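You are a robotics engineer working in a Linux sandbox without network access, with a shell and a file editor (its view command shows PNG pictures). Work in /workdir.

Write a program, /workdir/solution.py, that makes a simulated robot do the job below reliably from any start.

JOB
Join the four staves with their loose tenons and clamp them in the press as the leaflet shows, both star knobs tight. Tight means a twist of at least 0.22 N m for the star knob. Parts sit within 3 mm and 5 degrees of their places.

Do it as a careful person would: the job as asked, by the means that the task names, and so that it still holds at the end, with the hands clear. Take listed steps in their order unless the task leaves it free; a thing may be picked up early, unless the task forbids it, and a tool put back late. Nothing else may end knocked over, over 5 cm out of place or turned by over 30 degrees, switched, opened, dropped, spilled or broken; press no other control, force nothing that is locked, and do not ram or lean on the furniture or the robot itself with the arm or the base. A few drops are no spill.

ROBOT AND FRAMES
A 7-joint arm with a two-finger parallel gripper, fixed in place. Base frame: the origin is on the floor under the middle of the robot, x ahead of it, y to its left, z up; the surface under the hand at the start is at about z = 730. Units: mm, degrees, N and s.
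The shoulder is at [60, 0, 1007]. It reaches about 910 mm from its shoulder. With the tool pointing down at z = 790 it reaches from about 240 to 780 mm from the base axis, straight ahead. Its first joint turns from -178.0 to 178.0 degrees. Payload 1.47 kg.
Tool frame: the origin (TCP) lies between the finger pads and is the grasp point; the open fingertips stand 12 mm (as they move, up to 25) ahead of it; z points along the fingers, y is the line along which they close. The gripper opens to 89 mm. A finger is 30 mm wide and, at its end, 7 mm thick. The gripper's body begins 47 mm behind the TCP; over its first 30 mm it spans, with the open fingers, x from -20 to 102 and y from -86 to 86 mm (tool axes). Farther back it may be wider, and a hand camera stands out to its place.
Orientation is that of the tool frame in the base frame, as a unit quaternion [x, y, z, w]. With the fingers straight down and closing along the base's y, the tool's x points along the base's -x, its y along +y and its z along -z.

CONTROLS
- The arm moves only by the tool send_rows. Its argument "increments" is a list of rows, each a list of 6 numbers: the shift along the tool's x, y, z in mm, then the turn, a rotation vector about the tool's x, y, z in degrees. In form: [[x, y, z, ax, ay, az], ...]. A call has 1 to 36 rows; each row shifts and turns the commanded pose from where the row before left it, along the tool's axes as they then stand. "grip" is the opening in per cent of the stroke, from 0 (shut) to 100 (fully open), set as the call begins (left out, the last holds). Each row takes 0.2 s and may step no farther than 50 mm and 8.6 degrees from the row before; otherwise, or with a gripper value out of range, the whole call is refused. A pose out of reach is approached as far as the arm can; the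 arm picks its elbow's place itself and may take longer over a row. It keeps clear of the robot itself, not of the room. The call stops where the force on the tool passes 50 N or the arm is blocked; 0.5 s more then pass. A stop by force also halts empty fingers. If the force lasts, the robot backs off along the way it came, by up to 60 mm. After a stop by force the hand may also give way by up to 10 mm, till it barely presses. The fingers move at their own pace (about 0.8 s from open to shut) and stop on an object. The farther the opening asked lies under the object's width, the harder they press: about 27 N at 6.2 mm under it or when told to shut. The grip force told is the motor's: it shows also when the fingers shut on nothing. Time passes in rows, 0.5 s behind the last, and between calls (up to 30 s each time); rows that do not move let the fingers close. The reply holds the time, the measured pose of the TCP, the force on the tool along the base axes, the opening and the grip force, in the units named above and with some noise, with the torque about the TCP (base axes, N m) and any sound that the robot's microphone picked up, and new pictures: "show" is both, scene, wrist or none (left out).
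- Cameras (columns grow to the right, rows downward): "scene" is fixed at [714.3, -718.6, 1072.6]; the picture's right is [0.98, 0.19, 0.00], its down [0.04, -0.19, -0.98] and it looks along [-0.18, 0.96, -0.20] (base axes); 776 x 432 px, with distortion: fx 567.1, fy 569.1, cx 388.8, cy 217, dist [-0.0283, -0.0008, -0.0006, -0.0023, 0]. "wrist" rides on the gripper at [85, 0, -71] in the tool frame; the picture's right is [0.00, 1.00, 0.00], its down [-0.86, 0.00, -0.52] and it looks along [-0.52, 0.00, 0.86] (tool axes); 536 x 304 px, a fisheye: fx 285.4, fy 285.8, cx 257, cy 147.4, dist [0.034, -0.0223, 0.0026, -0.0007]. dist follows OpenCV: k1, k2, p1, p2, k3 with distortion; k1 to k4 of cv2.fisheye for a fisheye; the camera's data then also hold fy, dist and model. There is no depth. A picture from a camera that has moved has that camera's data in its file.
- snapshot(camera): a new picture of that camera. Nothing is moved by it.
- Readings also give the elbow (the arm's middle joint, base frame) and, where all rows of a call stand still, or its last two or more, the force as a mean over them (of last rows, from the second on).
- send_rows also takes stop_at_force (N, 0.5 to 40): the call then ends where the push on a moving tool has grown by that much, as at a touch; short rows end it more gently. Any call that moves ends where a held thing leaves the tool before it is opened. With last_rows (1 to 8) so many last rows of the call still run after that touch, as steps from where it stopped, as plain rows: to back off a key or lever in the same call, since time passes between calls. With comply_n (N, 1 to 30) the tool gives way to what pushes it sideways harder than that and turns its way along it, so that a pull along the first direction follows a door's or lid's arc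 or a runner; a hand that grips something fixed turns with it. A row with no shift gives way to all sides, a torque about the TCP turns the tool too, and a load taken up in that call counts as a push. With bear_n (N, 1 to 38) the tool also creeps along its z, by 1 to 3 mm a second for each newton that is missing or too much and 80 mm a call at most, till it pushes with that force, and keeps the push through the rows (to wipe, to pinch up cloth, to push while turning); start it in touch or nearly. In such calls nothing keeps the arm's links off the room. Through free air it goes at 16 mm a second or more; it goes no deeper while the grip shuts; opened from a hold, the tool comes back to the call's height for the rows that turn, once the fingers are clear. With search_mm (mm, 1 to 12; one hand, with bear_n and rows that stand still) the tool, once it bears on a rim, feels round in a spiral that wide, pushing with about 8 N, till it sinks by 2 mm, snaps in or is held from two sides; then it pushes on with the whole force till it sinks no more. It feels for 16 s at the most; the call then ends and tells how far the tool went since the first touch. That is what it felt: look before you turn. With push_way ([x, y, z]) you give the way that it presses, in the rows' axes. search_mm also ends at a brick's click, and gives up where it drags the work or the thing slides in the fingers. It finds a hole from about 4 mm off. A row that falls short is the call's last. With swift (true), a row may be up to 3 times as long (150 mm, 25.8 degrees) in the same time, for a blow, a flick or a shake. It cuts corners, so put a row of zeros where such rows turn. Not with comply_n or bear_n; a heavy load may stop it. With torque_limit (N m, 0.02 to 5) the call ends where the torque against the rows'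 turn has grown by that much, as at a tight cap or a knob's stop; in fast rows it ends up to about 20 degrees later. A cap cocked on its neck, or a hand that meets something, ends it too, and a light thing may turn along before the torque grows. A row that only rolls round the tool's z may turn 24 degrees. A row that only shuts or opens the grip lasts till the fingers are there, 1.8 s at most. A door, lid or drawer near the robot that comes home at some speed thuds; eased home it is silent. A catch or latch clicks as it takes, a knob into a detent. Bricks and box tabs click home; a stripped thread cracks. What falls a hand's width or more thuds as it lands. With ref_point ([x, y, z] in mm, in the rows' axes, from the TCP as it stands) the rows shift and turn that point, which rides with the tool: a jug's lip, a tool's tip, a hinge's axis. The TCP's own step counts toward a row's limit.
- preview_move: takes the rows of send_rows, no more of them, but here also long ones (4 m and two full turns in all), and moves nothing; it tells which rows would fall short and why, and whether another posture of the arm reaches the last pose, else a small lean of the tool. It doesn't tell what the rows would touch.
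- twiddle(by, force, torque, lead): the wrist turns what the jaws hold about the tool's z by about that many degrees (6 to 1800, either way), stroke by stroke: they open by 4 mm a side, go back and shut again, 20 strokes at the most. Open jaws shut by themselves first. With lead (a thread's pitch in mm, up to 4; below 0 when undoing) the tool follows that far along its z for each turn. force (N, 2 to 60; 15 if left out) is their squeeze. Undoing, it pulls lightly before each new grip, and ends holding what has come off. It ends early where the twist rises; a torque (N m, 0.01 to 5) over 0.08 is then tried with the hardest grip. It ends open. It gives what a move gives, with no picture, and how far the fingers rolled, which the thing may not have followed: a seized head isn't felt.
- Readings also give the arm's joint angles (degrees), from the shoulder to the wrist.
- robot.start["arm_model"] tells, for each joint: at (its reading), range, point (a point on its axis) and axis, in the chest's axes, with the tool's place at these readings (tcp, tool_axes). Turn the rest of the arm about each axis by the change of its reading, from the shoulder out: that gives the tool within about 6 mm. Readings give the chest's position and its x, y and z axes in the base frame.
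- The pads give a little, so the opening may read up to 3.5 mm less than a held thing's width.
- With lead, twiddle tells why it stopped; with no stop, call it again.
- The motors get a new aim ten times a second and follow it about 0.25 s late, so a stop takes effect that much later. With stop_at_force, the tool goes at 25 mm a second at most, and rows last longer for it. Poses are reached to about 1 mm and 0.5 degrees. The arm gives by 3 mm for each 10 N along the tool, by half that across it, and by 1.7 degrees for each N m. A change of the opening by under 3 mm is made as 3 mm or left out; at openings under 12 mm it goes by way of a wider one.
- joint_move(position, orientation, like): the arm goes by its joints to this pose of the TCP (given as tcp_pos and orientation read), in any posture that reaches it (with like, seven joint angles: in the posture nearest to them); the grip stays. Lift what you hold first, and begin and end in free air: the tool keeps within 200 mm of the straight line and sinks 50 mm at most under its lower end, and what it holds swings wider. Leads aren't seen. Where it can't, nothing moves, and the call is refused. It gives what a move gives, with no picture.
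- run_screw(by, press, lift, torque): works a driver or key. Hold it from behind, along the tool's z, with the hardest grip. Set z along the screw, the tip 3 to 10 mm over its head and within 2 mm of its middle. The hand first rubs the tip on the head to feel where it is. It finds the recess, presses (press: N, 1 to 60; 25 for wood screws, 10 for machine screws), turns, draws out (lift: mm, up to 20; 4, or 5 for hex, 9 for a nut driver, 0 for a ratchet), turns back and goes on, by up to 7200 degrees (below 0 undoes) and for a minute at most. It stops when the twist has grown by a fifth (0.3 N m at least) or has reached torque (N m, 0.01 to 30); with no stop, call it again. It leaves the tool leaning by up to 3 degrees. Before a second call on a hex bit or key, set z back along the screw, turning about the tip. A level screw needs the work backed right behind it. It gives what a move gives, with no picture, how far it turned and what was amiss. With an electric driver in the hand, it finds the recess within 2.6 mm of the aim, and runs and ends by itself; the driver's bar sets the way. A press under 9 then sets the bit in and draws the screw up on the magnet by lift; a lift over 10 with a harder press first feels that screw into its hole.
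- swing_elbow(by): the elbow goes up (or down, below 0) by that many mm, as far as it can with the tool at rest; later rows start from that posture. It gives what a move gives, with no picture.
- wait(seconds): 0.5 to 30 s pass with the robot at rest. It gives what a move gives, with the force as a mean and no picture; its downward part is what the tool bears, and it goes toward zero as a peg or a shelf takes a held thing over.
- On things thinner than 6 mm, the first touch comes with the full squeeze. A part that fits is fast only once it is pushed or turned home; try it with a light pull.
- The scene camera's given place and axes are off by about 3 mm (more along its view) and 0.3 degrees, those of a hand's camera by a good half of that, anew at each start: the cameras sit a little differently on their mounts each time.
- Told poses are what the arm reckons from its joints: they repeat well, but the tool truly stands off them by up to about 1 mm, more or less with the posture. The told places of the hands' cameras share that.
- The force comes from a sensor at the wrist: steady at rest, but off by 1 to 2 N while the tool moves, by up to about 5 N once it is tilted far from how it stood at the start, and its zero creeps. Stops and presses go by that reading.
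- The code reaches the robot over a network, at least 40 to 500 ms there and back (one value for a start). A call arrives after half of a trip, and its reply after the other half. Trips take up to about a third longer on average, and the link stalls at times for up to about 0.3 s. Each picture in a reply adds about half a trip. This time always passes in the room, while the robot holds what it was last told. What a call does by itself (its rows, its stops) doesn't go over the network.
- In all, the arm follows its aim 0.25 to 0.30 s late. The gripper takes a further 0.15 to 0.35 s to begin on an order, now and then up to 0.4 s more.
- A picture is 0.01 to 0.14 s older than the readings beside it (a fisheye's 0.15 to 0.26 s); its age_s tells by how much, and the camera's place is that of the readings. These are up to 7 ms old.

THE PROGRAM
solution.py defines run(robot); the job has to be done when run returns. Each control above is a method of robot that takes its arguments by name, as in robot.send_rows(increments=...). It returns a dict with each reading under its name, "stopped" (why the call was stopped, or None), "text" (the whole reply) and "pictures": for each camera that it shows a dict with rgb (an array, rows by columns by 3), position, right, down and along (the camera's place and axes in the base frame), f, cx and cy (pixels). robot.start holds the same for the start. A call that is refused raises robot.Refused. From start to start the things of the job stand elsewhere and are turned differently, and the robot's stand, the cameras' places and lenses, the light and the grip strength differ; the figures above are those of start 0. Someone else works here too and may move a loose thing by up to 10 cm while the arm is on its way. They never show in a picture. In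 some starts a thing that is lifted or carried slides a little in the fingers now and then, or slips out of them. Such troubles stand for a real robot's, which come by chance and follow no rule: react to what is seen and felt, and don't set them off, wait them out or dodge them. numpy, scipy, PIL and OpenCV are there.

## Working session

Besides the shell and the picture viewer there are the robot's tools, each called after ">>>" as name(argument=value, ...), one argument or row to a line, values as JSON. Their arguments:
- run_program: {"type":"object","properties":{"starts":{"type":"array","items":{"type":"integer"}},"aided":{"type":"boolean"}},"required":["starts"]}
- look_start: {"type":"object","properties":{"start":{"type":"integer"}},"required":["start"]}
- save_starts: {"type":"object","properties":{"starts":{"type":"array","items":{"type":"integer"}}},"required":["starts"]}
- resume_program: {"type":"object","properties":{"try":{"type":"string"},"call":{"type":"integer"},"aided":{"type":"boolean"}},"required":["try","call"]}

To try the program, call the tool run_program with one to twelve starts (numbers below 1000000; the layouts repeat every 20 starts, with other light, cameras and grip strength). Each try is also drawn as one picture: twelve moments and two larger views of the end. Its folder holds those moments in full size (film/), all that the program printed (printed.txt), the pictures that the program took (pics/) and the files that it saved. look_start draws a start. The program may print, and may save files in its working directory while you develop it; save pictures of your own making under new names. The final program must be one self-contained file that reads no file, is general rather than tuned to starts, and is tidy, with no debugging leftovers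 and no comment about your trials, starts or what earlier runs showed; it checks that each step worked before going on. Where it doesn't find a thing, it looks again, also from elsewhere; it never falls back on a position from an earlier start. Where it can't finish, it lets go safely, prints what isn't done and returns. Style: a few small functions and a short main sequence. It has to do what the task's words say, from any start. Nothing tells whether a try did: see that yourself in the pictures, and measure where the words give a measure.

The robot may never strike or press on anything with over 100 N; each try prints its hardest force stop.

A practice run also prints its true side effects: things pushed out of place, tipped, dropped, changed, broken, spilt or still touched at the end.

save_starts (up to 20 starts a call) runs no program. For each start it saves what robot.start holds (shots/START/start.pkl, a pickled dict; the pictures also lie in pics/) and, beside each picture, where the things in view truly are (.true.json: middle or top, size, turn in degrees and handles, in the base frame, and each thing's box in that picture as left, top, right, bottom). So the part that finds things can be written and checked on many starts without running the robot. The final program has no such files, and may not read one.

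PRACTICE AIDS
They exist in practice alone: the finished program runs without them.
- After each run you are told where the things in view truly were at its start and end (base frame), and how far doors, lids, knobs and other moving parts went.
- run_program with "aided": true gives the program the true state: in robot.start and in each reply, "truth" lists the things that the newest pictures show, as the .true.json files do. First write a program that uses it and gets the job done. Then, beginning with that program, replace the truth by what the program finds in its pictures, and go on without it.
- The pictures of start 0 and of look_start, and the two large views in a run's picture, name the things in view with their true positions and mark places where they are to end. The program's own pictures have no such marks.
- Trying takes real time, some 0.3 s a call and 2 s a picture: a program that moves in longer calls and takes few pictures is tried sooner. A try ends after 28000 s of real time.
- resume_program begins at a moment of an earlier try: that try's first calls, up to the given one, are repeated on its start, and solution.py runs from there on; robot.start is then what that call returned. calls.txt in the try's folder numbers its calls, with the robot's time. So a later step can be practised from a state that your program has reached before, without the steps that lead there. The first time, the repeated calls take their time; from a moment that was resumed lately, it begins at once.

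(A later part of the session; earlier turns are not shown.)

```bash
cd /workdir; ls; ls runs tmp; cat solution.py
```

```text
pics
runs
shots
solution.py
start0
tmp
runs:
002_start1
003_start12
004_start10
005_start12
006_start12
007_start12
008_start12
009_start12
010_start12
011_start26
011_start6
012_start100
012_start101
012_start102
012_start103
012_start104
012_start105
012_start106
012_start107
012_start108
012_start109

tmp:
a.png
b.png
base.py
cam.py
m0.png
m1.png
m2.png
m3.png
mm.py
mont.py
import numpy as np, cv2, pickle, json, time
from scipy.spatial.transform import Rotation as Rot
def Rdown(yaw):
    "tool down; camera looks toward the base direction yaw (deg)"
    return Rot.from_euler('z',yaw,degrees=True).as_matrix()@np.diag([-1.,1,-1])
def rot(ax,d): return Rot.from_euler(ax,d,degrees=True).as_matrix()
class Arm:
    def __init__(s,robot):
        s.r=robot; s.take(robot.start); s.sync()
    def sync(s): s.cp=s.p.copy(); s.cR=s.R.copy()
    def take(s,o):
        s.o=o; s.p=np.array(o['tcp_pos'],float); s.R=Rot.from_quat(o['orientation']).as_matrix(); return o
    def rows(s,p,R,step=40,ang=8):
        rv=Rot.from_matrix(s.cR.T@R).as_rotvec(degrees=True); d=np.array(p,float)-s.cp
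        n=max(1,int(np.ceil(max(np.linalg.norm(d)/step,np.linalg.norm(rv)/ang))))
        out=[];Q=s.cR.copy();dR=Rot.from_rotvec(rv/n,degrees=True).as_matrix()
        for i in range(n):
            out.append([*(Q.T@d/n),*(rv/n)]);Q=Q@dR
        return [[float(x) for x in r] for r in out]
    def rep(s,tag,p=None,R=None):
        e='' if p is None else f"err {np.round(s.p-p,1)} {np.round(Rot.from_matrix(s.R@R.T).as_rotvec(degrees=True),2)}"
        print(tag,s.o['tcp_pos'],e,'F',s.o['ft_force'],'M',s.o['moment'],'op',s.o['opening'],s.o['finger_force'],'t',s.o['time'],s.o['stopped'] or '')
    def go(s,p,R=None,step=40,still=0,tag='go',**k):
        R=s.cR if R is None else R; p=np.array(p,float)
        rows=s.rows(p,R,step)+[[0.]*6]*still
        s.cp=p;s.cR=R
        while rows:
            s.take(s.r.send_rows(increments=rows[:36],**k)); rows=rows[36:]
            if s.o['stopped']: s.sync();break
        s.rep(tag,p,R)
        return s.o
    def fine(s,p,R,n=2,**k):
        p=np.array(p,float); s.go(p,R,still=1,**k)
        for i in range(n):
            s.go(s.cp+p-s.p,R@s.R.T@s.cR,still=1,tag=' fine'); s.rep('   res',p,R)
    def grip(s,mm,n=5):
        s.take(s.r.send_rows(increments=[[0.]*6]*n,grip=min(100,mm/.89))); s.rep('grip')
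    def snap(s,name,cam='wrist'):
        o=s.r.snapshot(camera=cam); pic=dict(o['pictures'][cam]); pic['tcp']=s.p;pic['R']=s.R;pic['truth']=o.get('truth');pic['opening']=s.o['opening'];pic['J']=s.o['joint angles']
        pickle.dump(pic,open(f'{name}.pkl','wb')); return o
    def jm(s,p,R,j7):
        az=np.degrees(np.arctan2(p[1],p[0]-60))
        s.take(s.r.joint_move(position=[float(x) for x in p],orientation=Rot.from_matrix(R).as_quat().tolist(),like=[az,0,0,105,0,75,j7])); s.cp=np.array(p,float); s.cR=R; s.rep('jm',np.array(p),R); print(s.o['joint angles'])
    def look(s,target,dist,yaw,name,tilt=0):
        R=Rdown(yaw)@rot('y',tilt); al=R@np.array([-.4,0,.916])
        s.go(np.array(target)-al*dist-R@np.array([85,0,-71]),R,still=2); print(s.o['joint angles']); s.snap(name)
    def to(s,p,R=None,**k):
        R=s.cR if R is None else R; p=np.array(p,float)
        for i in range(3):
            s.go(p,R,still=1,**k)
            if np.linalg.norm(s.p-p)<1.2 or s.o['stopped']: break
            s.cp=s.p.copy()
    def raw(s,tag,**k):
        s.take(s.r.send_rows(**k)); s.sync(); s.rep(tag); print('   |',[l for l in s.o['text'].split('\n') if l.split(':')[0] not in ('time','tcp_pos','orientation','ft_force','moment','opening','finger_force','joint angles','elbow','chest position','chest axes',"joints allow a turn about the tool's z of")])
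    def tr(s,name):
        o=s.snap(name)
        return o['truth']
def show(T,*names):
    for t in T:
        if any(n in t['name'] for n in names): print('   T',t['name'],t['centre'],t['yaw'],t['tilt'],t['foot_top_z'])
Z=[[0.]*6]
def near(T,name,p):
    c=[t for t in T if name in t['name']]
    if c: show([min(c,key=lambda t:np.linalg.norm(np.array(t['centre'])-p))],name)
def turn(a,y0,y1,p):
    a.go(p,Rdown((y0+y1)/2),step=50); a.to(p,Rdown(y1))
def tenon(a,tx,ty,yaw0,my,top,off,tag):
    yaw=-90 if my<-110 else -270
    a.to([tx,ty,1020],Rdown(yaw0),grip=22,step=50); a.to([tx,ty,800],step=50); a.to([tx,ty,786]); a.grip(0,1)
    a.go([tx,ty,810],step=10); a.go([tx,ty,1020],step=50)
    p=np.array([505+off[0],my+off[1],1020])
    if yaw!=yaw0: turn(a,yaw0,yaw,p)
    else: a.to(p,step=50)
    p[2]=top+45; a.to(p,step=50); near(a.tr(tag+'a'),'tenon',p)
    a.raw('down',increments=[[0,0,2,0,0,0]]*13,stop_at_force=5)
    a.raw('bear',increments=Z*8,bear_n=15)
    if a.p[2]>top+29: a.raw('search',increments=Z*3,bear_n=15,search_mm=3)
    ok=a.p[2]<top+29
    if not ok: a.snap(tag+'f'); raise SystemError('no')
    a.grip(20,1); a.to([505,my,top+60]); near(a.tr(tag+'b'),'tenon',np.array([505,my,top]))
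    a.go([505,my,1020],step=50); return yaw
def stave(a,x,y,yaw,h,top,tag,name):
    a.go([x,y,1030],step=50); a.to([x,y,1030],Rdown(yaw),grip=40,step=50); a.to([x,y,740+h+40],step=50); a.to([x,y,740+h+5]); a.grip(0,1)
    a.go([x,y,1040],step=50); a.to([505,-110,1040],Rdown(-90),step=50); a.to([505,-110,top+h+5+20],step=50); show(a.tr(tag+'a'),name)
    a.raw('down',increments=[[0,0,2,0,0,0]]*13,stop_at_force=6)
    a.raw('bear',increments=Z*8,bear_n=25)
    if a.p[2]>top+h+7: a.raw('search',increments=Z*3,bear_n=25,search_mm=3)
    if a.p[2]>top+h+7: show(a.tr(tag+'f'),name); raise SystemError('no')
    a.grip(30,1); a.to([505,-110,top+h+50],Rdown(-90)); show(a.tr(tag+'b'),name,'press'); a.go([505,-110,1030],step=50)
class Chain:
    def __init__(s,start):
        m=start['arm_model']; c=np.array(start['chest position'])
        s.at=np.array(m['at']); s.point=np.array(m['point'])+c; s.axis=np.array(m['axis']); s.tcp=np.array(m['tcp'])+c; s.R=np.array(m['tool_axes']).T; s.range=np.array(m['range'])
    def fk(s,q):
        R=np.eye(3);t=np.zeros(3);P=[];A=[]
        for T,p,a in zip(Rot.from_rotvec(s.axis*(q-s.at)[:,None],degrees=True).as_matrix(),s.point,s.axis):
            P.append(R@p+t);A.append(R@a); t=t+R@(p-T@p); R=R@T
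        return R@s.tcp+t,R@s.R,np.array(P),np.array(A)
    def ik(s,p,R):
        az=np.degrees(np.arctan2(p[1],p[0]-60)); look=np.degrees(np.arctan2(-R[1,0],-R[0,0]))
        q=np.array([az,10,0,100,0,60,(az-look)%360-180]); free=[0,1,3,4,5,6]
        for i in range(40):
            t,Q,P,A=s.fk(q); e=np.r_[p-t,200*Rot.from_matrix(R@Q.T).as_rotvec()]
            if np.linalg.norm(e)<.05: return q
            J=np.c_[np.cross(A,t-P),200*A][free].T
            d=np.degrees(np.linalg.solve(J.T@J+25*np.eye(6),J.T@e)); q[free]+=d*min(1,15/np.abs(d).max())
def jm(s,p,R,j7=None):
    if not hasattr(s,'ch'): s.ch=Chain(s.r.start)
    p=np.array(p,float); q=s.ch.ik(p,R)
    s.take(s.r.joint_move(position=p.tolist(),orientation=Rot.from_matrix(R).as_quat().tolist(),like=q.tolist())); s.cp=p; s.cR=R; s.rep('jm',p,R); print('   J',s.o['joint angles'],np.round(q,1))
Arm.jm=jm
def seat(a,zexp,tag):
    a.raw('down',increments=[[0,0,4,0,0,0]]*int((a.p[2]-zexp+8)/4),stop_at_force=8)
    if a.p[2]>zexp+3: a.raw('search',increments=Z*3,bear_n=12,search_mm=3)
    if a.p[2]>zexp+3: a.snap(tag+'f'); raise SystemError('no')
def tenon(a,tx,ty,my,top,off,tag):
    yaw=-90 if my<-110 else -270
    a.jm([tx-25,ty+20,1020],Rdown(90)); a.to([tx,ty,800],step=50,grip=22); a.to([tx,ty,786]); a.grip(0,1)
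    a.go([tx,ty,850],step=50); a.go([tx-25,ty+20,1020],step=50)
    p=np.array([505+off[0],my+off[1],1030]); a.jm(p,Rdown(yaw))
    p[2]=top+45; a.to(p,step=50); seat(a,top+26,tag)
    a.grip(20,1); a.go([505,my,1030],step=50); near(a.tr(tag+'b'),'tenon',np.array([505,my,top]))
def stave(a,x,y,yaw,h,top,tag,name,off=(0,0),dz=20):
    a.jm([x,y,1040],Rdown(yaw)); a.to([x,y,740+h+40],step=50,grip=55 if h==22 else 40); a.to([x,y,740+h+5]); a.grip(0,1); a.snap(tag+'0')
    a.go([x,y,1040],step=50); a.jm([505,-110,1040],Rdown(-90)); a.to([505+off[0],-110+off[1],top+h+5+dz],step=50); show(a.tr(tag+'a'),name)
    seat(a,top+h+5,tag)
    a.grip(50,1); a.go([505,-110,1030],Rdown(-90),step=50); show(a.tr(tag+'b'),name,'press')
def extra(a):
    print('   |',[l for l in a.o['text'].split('\n') if l.split(':')[0] not in ('time','tcp_pos','orientation','ft_force','moment','opening','finger_force','joint angles','elbow','chest position','chest axes')])
def ring(a,hover,x,y,z,yaw,op,ry,zr,tag):
    a.jm(hover,Rdown(yaw)); a.to([x,y,z+30],step=50,grip=op); a.snap(tag+'0'); a.to([x,y,z]); a.grip(0,1); a.go([x,y,z+50]); a.snap(tag+'1'); a.go(hover,step=50)
    a.jm([505,ry,1040],Rdown(-90 if ry<-110 else 90)); a.to([505,ry,zr]); show(a.tr(tag+'2'),'spacer','knob')
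def run(robot):
    a=Arm(robot)
    pickle.dump(robot.start,open('start.pkl','wb'))
    a.go([*a.p[:2],max(1070,a.p[2])])
    for k,az in enumerate(range(100,-61,-20)):
        r=np.radians(az)
        a.jm([60+450*np.cos(r),450*np.sin(r),1080],Rdown(az-90)@rot('y',15)); a.snap(f'v{k}')
```

```bash
cd /workdir; cat tmp/cam.py; cat tmp/mm.py; ls runs/012_start100; cat shots/0/pics/000_scene.true.json | head -120
```

```text
import numpy as np, cv2, pickle
def project(c,P):
    P=np.asarray(P,float); d=P-np.asarray(c['position'])
    x=d@np.asarray(c['right']);y=d@np.asarray(c['down']);z=d@np.asarray(c['along']);k=c['dist']
    if c['model']=='fisheye':
        r=np.hypot(x,y)+1e-9;t=np.arctan2(r,z);t2=t*t;td=t*(1+t2*(k[0]+t2*(k[1]+t2*(k[2]+t2*k[3]))))
        a,b=td*x/r,td*y/r
    else:
        x=x/z;y=y/z;r2=x*x+y*y;g=1+r2*(k[0]+r2*(k[1]+r2*k[4]))
        a=x*g+2*k[2]*x*y+k[3]*(r2+2*x*x);b=y*g+k[2]*(r2+2*y*y)+2*k[3]*x*y
    return np.stack([c['cx']+c['f']*a,c['cy']+c['fy']*b],-1)
def rect(c,o,eu,ev,w,h,s):
    U,V=np.meshgrid(np.arange(int(w*s))/s,np.arange(int(h*s))/s)
    P=np.asarray(o,float)+U[...,None]*np.asarray(eu,float)+V[...,None]*np.asarray(ev,float)
    m=project(c,P).astype(np.float32)
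    return cv2.remap(c['rgb'],m[...,0],m[...,1],cv2.INTER_CUBIC)
def ray(c,uv):
    uv=np.asarray(uv,float); a=(uv[...,0]-c['cx'])/c['f'];b=(uv[...,1]-c['cy'])/c['fy'];k=c['dist']
    td=np.hypot(a,b)+1e-12;t=td.copy()
    for i in range(8):
        t2=t*t;t=td/(1+t2*(k[0]+t2*(k[1]+t2*(k[2]+t2*k[3]))))
    return (np.sin(t)*a/td)[...,None]*np.asarray(c['right'])+(np.sin(t)*b/td)[...,None]*np.asarray(c['down'])+np.cos(t)[...,None]*np.asarray(c['along'])
def grid(im,x0,y0,s,step):
    im=im.copy()
    h,w=im.shape[:2]
    for t in np.arange(np.ceil(x0/step)*step,x0+w/s,step):
        x=int(round((t-x0)*s)); im[::4,min(x,w-1)]=(255,255,0); cv2.putText(im,f'{t:.0f}',(x+1,10),0,.33,(255,255,255))
    for t in np.arange(np.ceil(y0/step)*step,y0+h/s,step):
        y=int(round((t-y0)*s)); im[min(y,h-1),::4]=(255,255,0); cv2.putText(im,f'{t:.0f}',(0,y-1),0,.33,(255,255,255))
    return im
import sys,pickle,cv2,numpy as np
run=sys.argv[1]; names=sys.argv[2:]; ims=[]
for n in names:
    im=pickle.load(open(f'{run}/{n}.pkl','rb'))['rgb'].copy(); im=cv2.resize(im,(536,304)); cv2.putText(im,n,(3,15),0,.55,(255,255,0),1); ims.append(im)
while len(ims)%3: ims.append(ims[0]*0)
cv2.imwrite('/workdir/tmp/a.png',np.vstack([np.hstack(ims[i:i+3]) for i in range(0,len(ims),3)])[:,:,::-1])
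calls.txt
film
film.png
pics
printed.txt
solution.py
start.pkl
v0.pkl
v1.pkl
v2.pkl
v3.pkl
v4.pkl
v5.pkl
v6.pkl
v7.pkl
v8.pkl
{"time_s": 0.0, "things": [{"name": "walnut stave", "centre": [271.0, 561.0, 761.0], "size": [228.0, 18.0, 42.0], "yaw": 146.0, "tilt": 0, "foot_top_z": [740.0, 782.0], "box": [276, 218, 339, 247]}, {"name": "loose tenon", "centre": [687.0, 114.0, 760.0], "size": [20.0, 6.0, 30.0], "yaw": -45.0, "tilt": 0, "foot_top_z": [745.0, 775.0], "box": [466, 299, 476, 314]}, {"name": "loose tenon", "centre": [722.0, 78.0, 760.0], "size": [20.0, 6.0, 30.0], "yaw": -45.0, "tilt": 0, "foot_top_z": [745.0, 775.0], "box": [489, 309, 500, 325]}, {"name": "maple stave", "centre": [97.0, 400.0, 757.0], "size": [228.0, 18.0, 34.0], "yaw": -45.0, "tilt": 0, "foot_top_z": [740.0, 774.0], "box": [188, 230, 229, 268]}, {"name": "loose tenon", "centre": [757.0, 43.0, 760.0], "size": [20.0, 6.0, 30.0], "yaw": -45.0, "tilt": 0, "foot_top_z": [745.0, 775.0], "box": [514, 319, 526, 336]}, {"name": "loose tenon", "centre": [721.0, 148.0, 760.0], "size": [20.0, 6.0, 30.0], "yaw": -45.0, "tilt": 0, "foot_top_z": [745.0, 775.0], "box": [489, 293, 499, 308]}, {"name": "cherry stave", "centre": [300.0, 619.0, 758.0], "size": [228.0, 18.0, 36.0], "yaw": 138.0, "tilt": 0, "foot_top_z": [740.0, 776.0], "box": [300, 215, 353, 243]}, {"name": "loose tenon", "centre": [756.0, 112.0, 760.0], "size": [20.0, 6.0, 30.0], "yaw": -45.0, "tilt": 0, "foot_top_z": [745.0, 775.0], "box": [512, 302, 523, 318]}, {"name": "loose tenon", "centre": [791.0, 77.0, 760.0], "size": [20.0, 6.0, 30.0], "yaw": -45.0, "tilt": 0, "foot_top_z": [745.0, 775.0], "box": [537, 312, 549, 329]}, {"name": "beech stave", "centre": [226.0, 441.0, 759.0], "size": [228.0, 18.0, 38.0], "yaw": -54.0, "tilt": 0, "foot_top_z":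 [740.0, 778.0], "box": [254, 227, 287, 267]}, {"name": "clamp bar", "centre": [396.0, 170.0, 751.0], "size": [320.0, 32.0, 22.0], "yaw": -45.0, "tilt": 0, "foot_top_z": [740.0, 762.0], "box": [258, 263, 359, 331]}, {"name": "nylon spacer", "centre": [390.0, 103.0, 745.0], "size": [24.0, 23.0, 10.0], "yaw": 164.0, "tilt": 0, "foot_top_z": [740.0, 750.0], "box": [278, 303, 293, 315]}, {"name": "nylon spacer", "centre": [659.0, -1.0, 745.0], "size": [24.0, 23.0, 10.0], "yaw": -55.0, "tilt": 0, "foot_top_z": [740.0, 750.0], "box": [437, 342, 456, 357]}, {"name": "star knob", "centre": [593.0, 77.0, 752.0], "size": [42.0, 38.0, 23.0], "yaw": -168.0, "tilt": 0, "foot_top_z": [740.0, 763.0], "box": [394, 308, 421, 330]}, {"name": "star knob", "centre": [899.0, 182.0, 741.0], "size": [42.0, 38.0, 23.0], "yaw": 128.0, "tilt": 0, "foot_top_z": [730.0, 753.0], "box": [593, 304, 620, 324]}]}
```

```bash
cd /workdir; python - <<'E'
s=open('solution.py').read()
s=s.replace("import numpy as np, cv2, pickle, json, time","import numpy as np, cv2, pickle, json, time\nprint=lambda *a,**k:None")
open('solution.py','w').write(s)
E
python tmp/mm.py runs/012_start100 v0 v1 v2 v3 v4 v5 v6 v7 v8
```

```text
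(no output)
```

>>> run_program(
  starts=[110,111,112,113,114,115,116,117,118,119],
  aided=true,
)

```text
start 110: the program ran to its end; ended at 21 s after 19 calls; force stops 0; side effects: none; picture: runs/013_start110/film.png
truly, at the start (base frame, mm): walnut stave middle [455.0, 224.0, 761.0], turned -90.0 degrees; loose tenon middle [516.0, -405.0, 760.0], turned -90.0 degrees; loose tenon middle [516.0, -455.0, 760.0], turned -90.0 degrees; maple stave middle [608.0, 20.0, 757.0], turned -93.0 degrees; loose tenon middle [516.0, -505.0, 760.0], turned -90.0 degrees; loose tenon middle [564.0, -405.0, 760.0], turned -90.0 degrees; cherry stave middle [565.0, 145.0, 758.0], turned -90.0 degrees; loose tenon middle [564.0, -455.0, 760.0], turned -90.0 degrees; loose tenon middle [564.0, -505.0, 760.0], turned -90.0 degrees; beech stave middle [415.0, 145.0, 759.0], turned -90.0 degrees; clamp bar middle [350.0, -160.0, 751.0], turned -90.0 degrees; nylon spacer middle [283.0, -257.0, 741.0], turned -136.0 degrees; nylon spacer middle [393.0, -522.0, 745.0], turned -162.0 degrees; star knob middle [338.0, -476.0, 752.0], turned 35.0 degrees; star knob middle [684.0, -491.0, 741.0], turned 57.0 degrees; panel press middle [505.0, -160.0, 854.0], turned -90.0 degrees
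truly, at the end (base frame, mm): walnut stave middle [455.0, 224.0, 761.0], turned -90.0 degrees; loose tenon middle [516.0, -405.0, 760.0], turned -90.0 degrees; loose tenon middle [516.0, -455.0, 760.0], turned -90.0 degrees; maple stave middle [608.0, 20.0, 757.0], turned -93.0 degrees; loose tenon middle [516.0, -505.0, 760.0], turned -90.0 degrees; loose tenon middle [564.0, -405.0, 760.0], turned -90.0 degrees; cherry stave middle [565.0, 145.0, 758.0], turned -90.0 degrees; loose tenon middle [564.0, -455.0, 760.0], turned -90.0 degrees; loose tenon middle [564.0, -505.0, 760.0], turned -90.0 degrees; beech stave middle [415.0, 145.0, 759.0], turned -90.0 degrees; clamp bar middle [350.0, -160.0, 751.0], turned -90.0 degrees; nylon spacer middle [283.0, -257.0, 741.0], turned -136.0 degrees; nylon spacer middle [393.0, -522.0, 745.0], turned -162.0 degrees; star knob middle [338.0, -476.0, 752.0], turned 35.0 degrees; star knob middle [684.0, -491.0, 741.0], turned 57.0 degrees; tenon block middle [540.0, -455.0, 749.0], turned -90.0 degrees

start 111: the program ran to its end; ended at 24 s after 19 calls; force stops 0; side effects: none; picture: runs/013_start111/film.png
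truly, at the start (base frame, mm): walnut stave middle [467.0, 227.0, 761.0], turned -93.0 degrees; loose tenon middle [516.0, -305.0, 760.0], turned -90.0 degrees; loose tenon middle [516.0, -355.0, 760.0], turned -90.0 degrees; maple stave middle [315.0, 275.0, 757.0], turned -90.0 degrees; loose tenon middle [516.0, -405.0, 760.0], turned -90.0 degrees; loose tenon middle [564.0, -305.0, 760.0], turned -90.0 degrees; cherry stave middle [565.0, 245.0, 758.0], turned -90.0 degrees; loose tenon middle [564.0, -355.0, 760.0], turned -90.0 degrees; loose tenon middle [564.0, -405.0, 760.0], turned -90.0 degrees; beech stave middle [405.0, 333.0, 759.0], turned -81.0 degrees; clamp bar middle [312.0, -288.0, 751.0], turned 102.0 degrees; nylon spacer middle [443.0, -249.0, 745.0], turned 71.0 degrees; nylon spacer middle [463.0, -293.0, 745.0], turned -91.0 degrees; star knob middle [421.0, -458.0, 752.0], turned -60.0 degrees; star knob middle [731.0, -464.0, 741.0], turned 92.0 degrees; panel press middle [505.0, -60.0, 854.0], turned -90.0 degrees
truly, at the end (base frame, mm): walnut stave middle [467.0, 227.0, 761.0], turned -93.0 degrees; loose tenon middle [516.0, -305.0, 760.0], turned -90.0 degrees; loose tenon middle [516.0, -355.0, 760.0], turned -90.0 degrees; maple stave middle [315.0, 275.0, 757.0], turned -90.0 degrees; loose tenon middle [516.0, -405.0, 760.0], turned -90.0 degrees; loose tenon middle [564.0, -305.0, 760.0], turned -90.0 degrees; cherry stave middle [565.0, 245.0, 758.0], turned -90.0 degrees; loose tenon middle [564.0, -355.0, 760.0], turned -90.0 degrees; loose tenon middle [564.0, -405.0, 760.0], turned -90.0 degrees; beech stave middle [405.0, 333.0, 759.0], turned -81.0 degrees; clamp bar middle [312.0, -288.0, 751.0], turned 102.0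 degrees; nylon spacer middle [443.0, -249.0, 745.0], turned 71.0 degrees; nylon spacer middle [463.0, -293.0, 745.0], turned -91.0 degrees; star knob middle [421.0, -458.0, 752.0], turned -60.0 degrees; star knob middle [731.0, -464.0, 741.0], turned 92.0 degrees; tenon block middle [540.0, -355.0, 749.0], turned -90.0 degrees

start 112: the program ran to its end; ended at 27 s after 19 calls; force stops 0; side effects: none; picture: runs/013_start112/film.png
truly, at the start (base frame, mm): walnut stave middle [490.0, 195.0, 761.0], turned -90.0 degrees; loose tenon middle [516.0, -355.0, 760.0], turned -90.0 degrees; loose tenon middle [516.0, -405.0, 760.0], turned -90.0 degrees; maple stave middle [328.0, 178.0, 757.0], turned -64.0 degrees; loose tenon middle [516.0, -455.0, 760.0], turned -90.0 degrees; loose tenon middle [564.0, -355.0, 760.0], turned -90.0 degrees; cherry stave middle [579.0, 267.0, 758.0], turned 88.0 degrees; loose tenon middle [564.0, -405.0, 760.0], turned -90.0 degrees; loose tenon middle [564.0, -455.0, 760.0], turned -90.0 degrees; beech stave middle [415.0, 195.0, 759.0], turned -90.0 degrees; clamp bar middle [350.0, -110.0, 751.0], turned -90.0 degrees; nylon spacer middle [572.0, -515.0, 745.0], turned 41.0 degrees; nylon spacer middle [690.0, -325.0, 735.0], turned 26.0 degrees; star knob middle [292.0, -247.0, 752.0], turned 45.0 degrees; star knob middle [452.0, -399.0, 752.0], turned -46.0 degrees; striped board leaflet middle [747.0, 109.0, 863.0], turned -90.0 degrees
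truly, at the end (base frame, mm): walnut stave middle [490.0, 195.0, 761.0], turned -90.0 degrees; loose tenon middle [516.0, -355.0, 760.0], turned -90.0 degrees; loose tenon middle [516.0, -405.0, 760.0], turned -90.0 degrees; maple stave middle [328.0, 178.0, 757.0], turned -64.0 degrees; loose tenon middle [516.0, -455.0, 760.0], turned -90.0 degrees; loose tenon middle [564.0, -355.0, 760.0], turned -90.0 degrees; cherry stave middle [579.0, 267.0, 758.0], turned 88.0 degrees; loose tenon middle [564.0, -405.0, 760.0], turned -90.0 degrees; loose tenon middle [564.0, -455.0, 760.0], turned -90.0 degrees; beech stave middle [415.0, 195.0, 759.0], turned -90.0 degrees; clamp bar middle [350.0, -110.0, 751.0], turned -90.0 degrees; nylon spacer middle [572.0, -515.0, 745.0], turned 41.0 degrees; nylon spacer middle [690.0, -325.0, 735.0], turned 26.0 degrees; star knob middle [292.0, -247.0, 752.0], turned 45.0 degrees; star knob middle [452.0, -399.0, 752.0], turned -46.0 degrees; tenon block middle [540.0, -405.0, 749.0], turned -90.0 degrees

start 113: the program ran to its end; ended at 24 s after 19 calls; force stops 0; side effects: none; picture: runs/013_start113/film.png
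truly, at the start (base frame, mm): walnut stave middle [173.0, 590.0, 761.0], turned -45.0 degrees; loose tenon middle [581.0, 220.0, 760.0], turned -45.0 degrees; loose tenon middle [616.0, 185.0, 760.0], turned -45.0 degrees; maple stave middle [19.0, 477.0, 757.0], turned 141.0 degrees; loose tenon middle [651.0, 149.0, 760.0], turned -45.0 degrees; loose tenon middle [614.0, 254.0, 760.0], turned -45.0 degrees; cherry stave middle [226.0, 643.0, 758.0], turned -45.0 degrees; loose tenon middle [650.0, 218.0, 760.0], turned -45.0 degrees; loose tenon middle [685.0, 183.0, 760.0], turned -45.0 degrees; beech stave middle [120.0, 537.0, 759.0], turned -45.0 degrees; clamp bar middle [290.0, 276.0, 751.0], turned -45.0 degrees; nylon spacer middle [435.0, 148.0, 745.0], turned 180.0 degrees; nylon spacer middle [687.0, 86.0, 745.0], turned 24.0 degrees; star knob middle [244.0, 213.0, 744.0], turned -45.0 degrees; star knob middle [552.0, 24.0, 752.0], turned -131.0 degrees; panel press middle [400.0, 385.0, 854.0], turned -45.0 degrees
truly, at the end (base frame, mm): walnut stave middle [173.0, 590.0, 761.0], turned -45.0 degrees; loose tenon middle [581.0, 220.0, 760.0], turned -45.0 degrees; loose tenon middle [616.0, 185.0, 760.0], turned -45.0 degrees; maple stave middle [19.0, 477.0, 757.0], turned 141.0 degrees; loose tenon middle [651.0, 149.0, 760.0], turned -45.0 degrees; loose tenon middle [614.0, 254.0, 760.0], turned -45.0 degrees; cherry stave middle [226.0, 643.0, 758.0], turned -45.0 degrees; loose tenon middle [650.0, 218.0, 760.0], turned -45.0 degrees; loose tenon middle [685.0, 183.0, 760.0], turned -45.0 degrees; beech stave middle [120.0, 537.0, 759.0], turned -45.0 degrees; clamp bar middle [290.0, 276.0, 751.0], turned -45.0 degrees; nylon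 spacer middle [435.0, 148.0, 745.0], turned 180.0 degrees; nylon spacer middle [687.0, 86.0, 745.0], turned 24.0 degrees; star knob middle [244.0, 213.0, 744.0], turned -45.0 degrees; star knob middle [552.0, 24.0, 752.0], turned -131.0 degrees

start 114: the program ran to its end; ended at 25 s after 19 calls; force stops 0; side effects: none; picture: runs/013_start114/film.png
truly, at the start (base frame, mm): walnut stave middle [490.0, 295.0, 761.0], turned -90.0 degrees; loose tenon middle [516.0, -255.0, 760.0], turned -90.0 degrees; loose tenon middle [516.0, -305.0, 760.0], turned -90.0 degrees; maple stave middle [340.0, 295.0, 757.0], turned -90.0 degrees; loose tenon middle [516.0, -355.0, 760.0], turned -90.0 degrees; loose tenon middle [564.0, -255.0, 760.0], turned -90.0 degrees; cherry stave middle [547.0, 310.0, 758.0], turned 78.0 degrees; loose tenon middle [564.0, -305.0, 760.0], turned -90.0 degrees; loose tenon middle [564.0, -355.0, 760.0], turned -90.0 degrees; beech stave middle [413.0, 348.0, 759.0], turned -89.0 degrees; clamp bar middle [365.0, -35.0, 751.0], turned -91.0 degrees; nylon spacer middle [273.0, 30.0, 735.0], turned -132.0 degrees; nylon spacer middle [548.0, -422.0, 745.0], turned -2.0 degrees; star knob middle [436.0, -338.0, 752.0], turned -28.0 degrees; star knob middle [388.0, -232.0, 752.0], turned 97.0 degrees; striped board leaflet middle [734.0, 281.0, 863.0], turned -90.0 degrees
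truly, at the end (base frame, mm): walnut stave middle [490.0, 295.0, 761.0], turned -90.0 degrees; loose tenon middle [516.0, -255.0, 760.0], turned -90.0 degrees; loose tenon middle [516.0, -305.0, 760.0], turned -90.0 degrees; maple stave middle [340.0, 295.0, 757.0], turned -90.0 degrees; loose tenon middle [516.0, -355.0, 760.0], turned -90.0 degrees; loose tenon middle [564.0, -255.0, 760.0], turned -90.0 degrees; cherry stave middle [547.0, 310.0, 758.0], turned 78.0 degrees; loose tenon middle [564.0, -305.0, 760.0], turned -90.0 degrees; loose tenon middle [564.0, -355.0, 760.0], turned -90.0 degrees; beech stave middle [413.0, 348.0, 759.0], turned -89.0 degrees; clamp bar middle [365.0, -35.0, 751.0], turned -91.0 degrees; nylon spacer middle [273.0, 30.0, 735.0], turned -132.0 degrees; nylon spacer middle [548.0, -422.0, 745.0], turned -2.0 degrees; star knob middle [436.0, -338.0, 752.0], turned -28.0 degrees; star knob middle [388.0, -232.0, 752.0], turned 97.0 degrees; tenon block middle [540.0, -305.0, 749.0], turned -90.0 degrees

start 115: the program ran to its end; ended at 18 s after 19 calls; force stops 0; side effects: none; picture: runs/013_start115/film.png
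truly, at the start (base frame, mm): walnut stave middle [244.0, 590.0, 761.0], turned -45.0 degrees; loose tenon middle [651.0, 220.0, 760.0], turned -45.0 degrees; loose tenon middle [687.0, 185.0, 760.0], turned -45.0 degrees; maple stave middle [76.0, 519.0, 757.0], turned -71.0 degrees; loose tenon middle [722.0, 149.0, 760.0], turned -45.0 degrees; loose tenon middle [685.0, 254.0, 760.0], turned -45.0 degrees; cherry stave middle [259.0, 709.0, 758.0], turned 141.0 degrees; loose tenon middle [721.0, 218.0, 760.0], turned -45.0 degrees; loose tenon middle [756.0, 183.0, 760.0], turned -45.0 degrees; beech stave middle [208.0, 570.0, 759.0], turned -49.0 degrees; clamp bar middle [375.0, 267.0, 751.0], turned -52.0 degrees; nylon spacer middle [783.0, 111.0, 745.0], turned -92.0 degrees; nylon spacer middle [573.0, -41.0, 735.0], turned 152.0 degrees; star knob middle [845.0, 194.0, 744.0], turned 130.0 degrees; star knob middle [546.0, 59.0, 752.0], turned 23.0 degrees; panel press middle [470.0, 385.0, 854.0], turned -45.0 degrees
truly, at the end (base frame, mm): walnut stave middle [244.0, 590.0, 761.0], turned -45.0 degrees; loose tenon middle [651.0, 220.0, 760.0], turned -45.0 degrees; loose tenon middle [687.0, 185.0, 760.0], turned -45.0 degrees; maple stave middle [76.0, 519.0, 757.0], turned -71.0 degrees; loose tenon middle [722.0, 149.0, 760.0], turned -45.0 degrees; loose tenon middle [685.0, 254.0, 760.0], turned -45.0 degrees; cherry stave middle [259.0, 709.0, 758.0], turned 141.0 degrees; loose tenon middle [721.0, 218.0, 760.0], turned -45.0 degrees; loose tenon middle [756.0, 183.0, 760.0], turned -45.0 degrees; beech stave middle [208.0, 570.0, 759.0], turned -49.0 degrees; clamp bar middle [375.0, 267.0, 751.0], turned -52.0 degrees; nylon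 spacer middle [573.0, -41.0, 735.0], turned 152.0 degrees; star knob middle [845.0, 194.0, 744.0], turned 130.0 degrees; star knob middle [546.0, 59.0, 752.0], turned 23.0 degrees

start 116: the program ran to its end; ended at 24 s after 19 calls; force stops 0; side effects: none; picture: runs/013_start116/film.png
truly, at the start (base frame, mm): walnut stave middle [209.0, 555.0, 761.0], turned -45.0 degrees; loose tenon middle [616.0, 185.0, 760.0], turned -45.0 degrees; loose tenon middle [651.0, 149.0, 760.0], turned -45.0 degrees; maple stave middle [103.0, 449.0, 757.0], turned -45.0 degrees; loose tenon middle [687.0, 114.0, 760.0], turned -45.0 degrees; loose tenon middle [650.0, 218.0, 760.0], turned -45.0 degrees; cherry stave middle [83.0, 556.0, 758.0], turned -29.0 degrees; loose tenon middle [685.0, 183.0, 760.0], turned -45.0 degrees; loose tenon middle [721.0, 148.0, 760.0], turned -45.0 degrees; beech stave middle [101.0, 383.0, 759.0], turned 126.0 degrees; clamp bar middle [325.0, 240.0, 751.0], turned -45.0 degrees; nylon spacer middle [645.0, -16.0, 745.0], turned -16.0 degrees; nylon spacer middle [345.0, 139.0, 745.0], turned -116.0 degrees; star knob middle [588.0, -94.0, 752.0], turned -170.0 degrees; star knob middle [698.0, 20.0, 752.0], turned -64.0 degrees; panel press middle [435.0, 350.0, 854.0], turned -45.0 degrees
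truly, at the end (base frame, mm): walnut stave middle [209.0, 555.0, 761.0], turned -45.0 degrees; loose tenon middle [616.0, 185.0, 760.0], turned -45.0 degrees; loose tenon middle [651.0, 149.0, 760.0], turned -45.0 degrees; maple stave middle [103.0, 449.0, 757.0], turned -45.0 degrees; loose tenon middle [687.0, 114.0, 760.0], turned -45.0 degrees; loose tenon middle [650.0, 218.0, 760.0], turned -45.0 degrees; cherry stave middle [83.0, 556.0, 758.0], turned -29.0 degrees; loose tenon middle [721.0, 148.0, 760.0], turned -45.0 degrees; beech stave middle [101.0, 383.0, 759.0], turned 126.0 degrees; clamp bar middle [325.0, 240.0, 751.0], turned -45.0 degrees; nylon spacer middle [645.0, -16.0, 745.0], turned -16.0 degrees; nylon spacer middle [345.0, 139.0, 745.0], turned -116.0 degrees; star knob middle [588.0, -94.0, 752.0], turned -170.0 degrees; star knob middle [698.0, 20.0, 752.0], turned -64.0 degrees

start 117: the program ran to its end; ended at 17 s after 19 calls; force stops 0; side effects: none; picture: runs/013_start117/film.png
truly, at the start (base frame, mm): walnut stave middle [209.0, 555.0, 761.0], turned -45.0 degrees; loose tenon middle [616.0, 185.0, 760.0], turned -45.0 degrees; loose tenon middle [651.0, 149.0, 760.0], turned -45.0 degrees; maple stave middle [103.0, 449.0, 757.0], turned -45.0 degrees; loose tenon middle [687.0, 114.0, 760.0], turned -45.0 degrees; loose tenon middle [650.0, 218.0, 760.0], turned -45.0 degrees; cherry stave middle [262.0, 608.0, 758.0], turned -45.0 degrees; loose tenon middle [685.0, 183.0, 760.0], turned -45.0 degrees; loose tenon middle [721.0, 148.0, 760.0], turned -45.0 degrees; beech stave middle [174.0, 461.0, 759.0], turned 132.0 degrees; clamp bar middle [340.0, 224.0, 751.0], turned -29.0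 degrees; nylon spacer middle [601.0, 250.0, 745.0], turned 65.0 degrees; nylon spacer middle [644.0, -16.0, 745.0], turned -42.0 degrees; star knob middle [486.0, 93.0, 752.0], turned 35.0 degrees; star knob middle [703.0, 41.0, 752.0], turned 140.0 degrees
truly, at the end (base frame, mm): walnut stave middle [209.0, 555.0, 761.0], turned -45.0 degrees; loose tenon middle [616.0, 185.0, 760.0], turned -45.0 degrees; loose tenon middle [651.0, 149.0, 760.0], turned -45.0 degrees; maple stave middle [103.0, 449.0, 757.0], turned -45.0 degrees; loose tenon middle [687.0, 114.0, 760.0], turned -45.0 degrees; loose tenon middle [650.0, 218.0, 760.0], turned -45.0 degrees; cherry stave middle [262.0, 608.0, 758.0], turned -45.0 degrees; loose tenon middle [685.0, 183.0, 760.0], turned -45.0 degrees; loose tenon middle [721.0, 148.0, 760.0], turned -45.0 degrees; beech stave middle [174.0, 461.0, 759.0], turned 132.0 degrees; clamp bar middle [340.0, 224.0, 751.0], turned -29.0 degrees; nylon spacer middle [601.0, 250.0, 745.0], turned 65.0 degrees; nylon spacer middle [644.0, -16.0, 745.0], turned -42.0 degrees; star knob middle [486.0, 93.0, 752.0], turned 35.0 degrees; star knob middle [703.0, 41.0, 752.0], turned 140.0 degrees

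start 118: the program ran to its end; ended at 18 s after 19 calls; force stops 0; side effects: none; picture: runs/013_start118/film.png
truly, at the start (base frame, mm): walnut stave middle [244.0, 520.0, 761.0], turned -45.0 degrees; loose tenon middle [651.0, 149.0, 760.0], turned -45.0 degrees; loose tenon middle [687.0, 114.0, 760.0], turned -45.0 degrees; maple stave middle [138.0, 414.0, 757.0], turned -45.0 degrees; loose tenon middle [722.0, 78.0, 760.0], turned -45.0 degrees; loose tenon middle [685.0, 183.0, 760.0], turned -45.0 degrees; cherry stave middle [307.0, 607.0, 758.0], turned 132.0 degrees; loose tenon middle [721.0, 148.0, 760.0], turned -45.0 degrees; loose tenon middle [756.0, 112.0, 760.0], turned -45.0 degrees; beech stave middle [191.0, 467.0, 759.0], turned -45.0 degrees; clamp bar middle [361.0, 205.0, 751.0], turned -45.0 degrees; nylon spacer middle [507.0, -42.0, 741.0], turned -44.0 degrees; nylon spacer middle [814.0, 87.0, 745.0], turned -14.0 degrees; star knob middle [327.0, 158.0, 752.0], turned -104.0 degrees; star knob middle [655.0, 1.0, 752.0], turned -98.0 degrees; panel press middle [470.0, 315.0, 854.0], turned -45.0 degrees
truly, at the end (base frame, mm): walnut stave middle [244.0, 520.0, 761.0], turned -45.0 degrees; loose tenon middle [651.0, 149.0, 760.0], turned -45.0 degrees; loose tenon middle [687.0, 114.0, 760.0], turned -45.0 degrees; maple stave middle [138.0, 414.0, 757.0], turned -45.0 degrees; loose tenon middle [722.0, 78.0, 760.0], turned -45.0 degrees; cherry stave middle [307.0, 607.0, 758.0], turned 132.0 degrees; loose tenon middle [721.0, 148.0, 760.0], turned -45.0 degrees; loose tenon middle [756.0, 112.0, 760.0], turned -45.0 degrees; beech stave middle [191.0, 467.0, 759.0], turned -45.0 degrees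; clamp bar middle [361.0, 205.0, 751.0], turned -45.0 degrees; nylon spacer middle [507.0, -42.0, 741.0], turned -44.0 degrees; star knob middle [327.0, 158.0, 752.0], turned -104.0 degrees; star knob middle [655.0, 1.0, 752.0], turned -98.0 degrees

start 119: the program ran to its end; ended at 27 s after 19 calls; force stops 0; side effects: none; picture: runs/013_start119/film.png
truly, at the start (base frame, mm): walnut stave middle [315.0, 520.0, 761.0], turned -45.0 degrees; loose tenon middle [722.0, 149.0, 760.0], turned -45.0 degrees; loose tenon middle [757.0, 114.0, 760.0], turned -45.0 degrees; maple stave middle [144.0, 450.0, 757.0], turned 113.0 degrees; loose tenon middle [793.0, 78.0, 760.0], turned -45.0 degrees; loose tenon middle [756.0, 183.0, 760.0], turned -45.0 degrees; cherry stave middle [318.0, 591.0, 758.0], turned 125.0 degrees; loose tenon middle [791.0, 148.0, 760.0], turned -45.0 degrees; loose tenon middle [827.0, 112.0, 760.0], turned -45.0 degrees; beech stave middle [262.0, 467.0, 759.0], turned -45.0 degrees; clamp bar middle [431.0, 205.0, 751.0], turned -45.0 degrees; nylon spacer middle [894.0, 210.0, 735.0], turned 10.0 degrees; nylon spacer middle [651.0, -123.0, 735.0], turned -175.0 degrees; star knob middle [657.0, 56.0, 752.0], turned 81.0 degrees; star knob middle [774.0, -58.0, 752.0], turned 163.0 degrees; striped board parts board middle [506.0, 279.0, 735.0], turned -45.0 degrees
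truly, at the end (base frame, mm): walnut stave middle [315.0, 520.0, 761.0], turned -45.0 degrees; loose tenon middle [722.0, 149.0, 760.0], turned -45.0 degrees; loose tenon middle [757.0, 114.0, 760.0], turned -45.0 degrees; maple stave middle [144.0, 450.0, 757.0], turned 113.0 degrees; loose tenon middle [793.0, 78.0, 760.0], turned -45.0 degrees; loose tenon middle [756.0, 183.0, 760.0], turned -45.0 degrees; cherry stave middle [318.0, 591.0, 758.0], turned 125.0 degrees; loose tenon middle [791.0, 148.0, 760.0], turned -45.0 degrees; loose tenon middle [827.0, 112.0, 760.0], turned -45.0 degrees; beech stave middle [262.0, 467.0, 759.0], turned -45.0 degrees; clamp bar middle [431.0, 205.0, 751.0], turned -45.0 degrees; nylon spacer middle [894.0, 210.0, 735.0], turned 10.0 degrees; nylon spacer middle [651.0, -123.0, 735.0], turned -175.0 degrees; star knob middle [657.0, 56.0, 752.0], turned 81.0 degrees; star knob middle [774.0, -58.0, 752.0], turned 163.0 degrees
```

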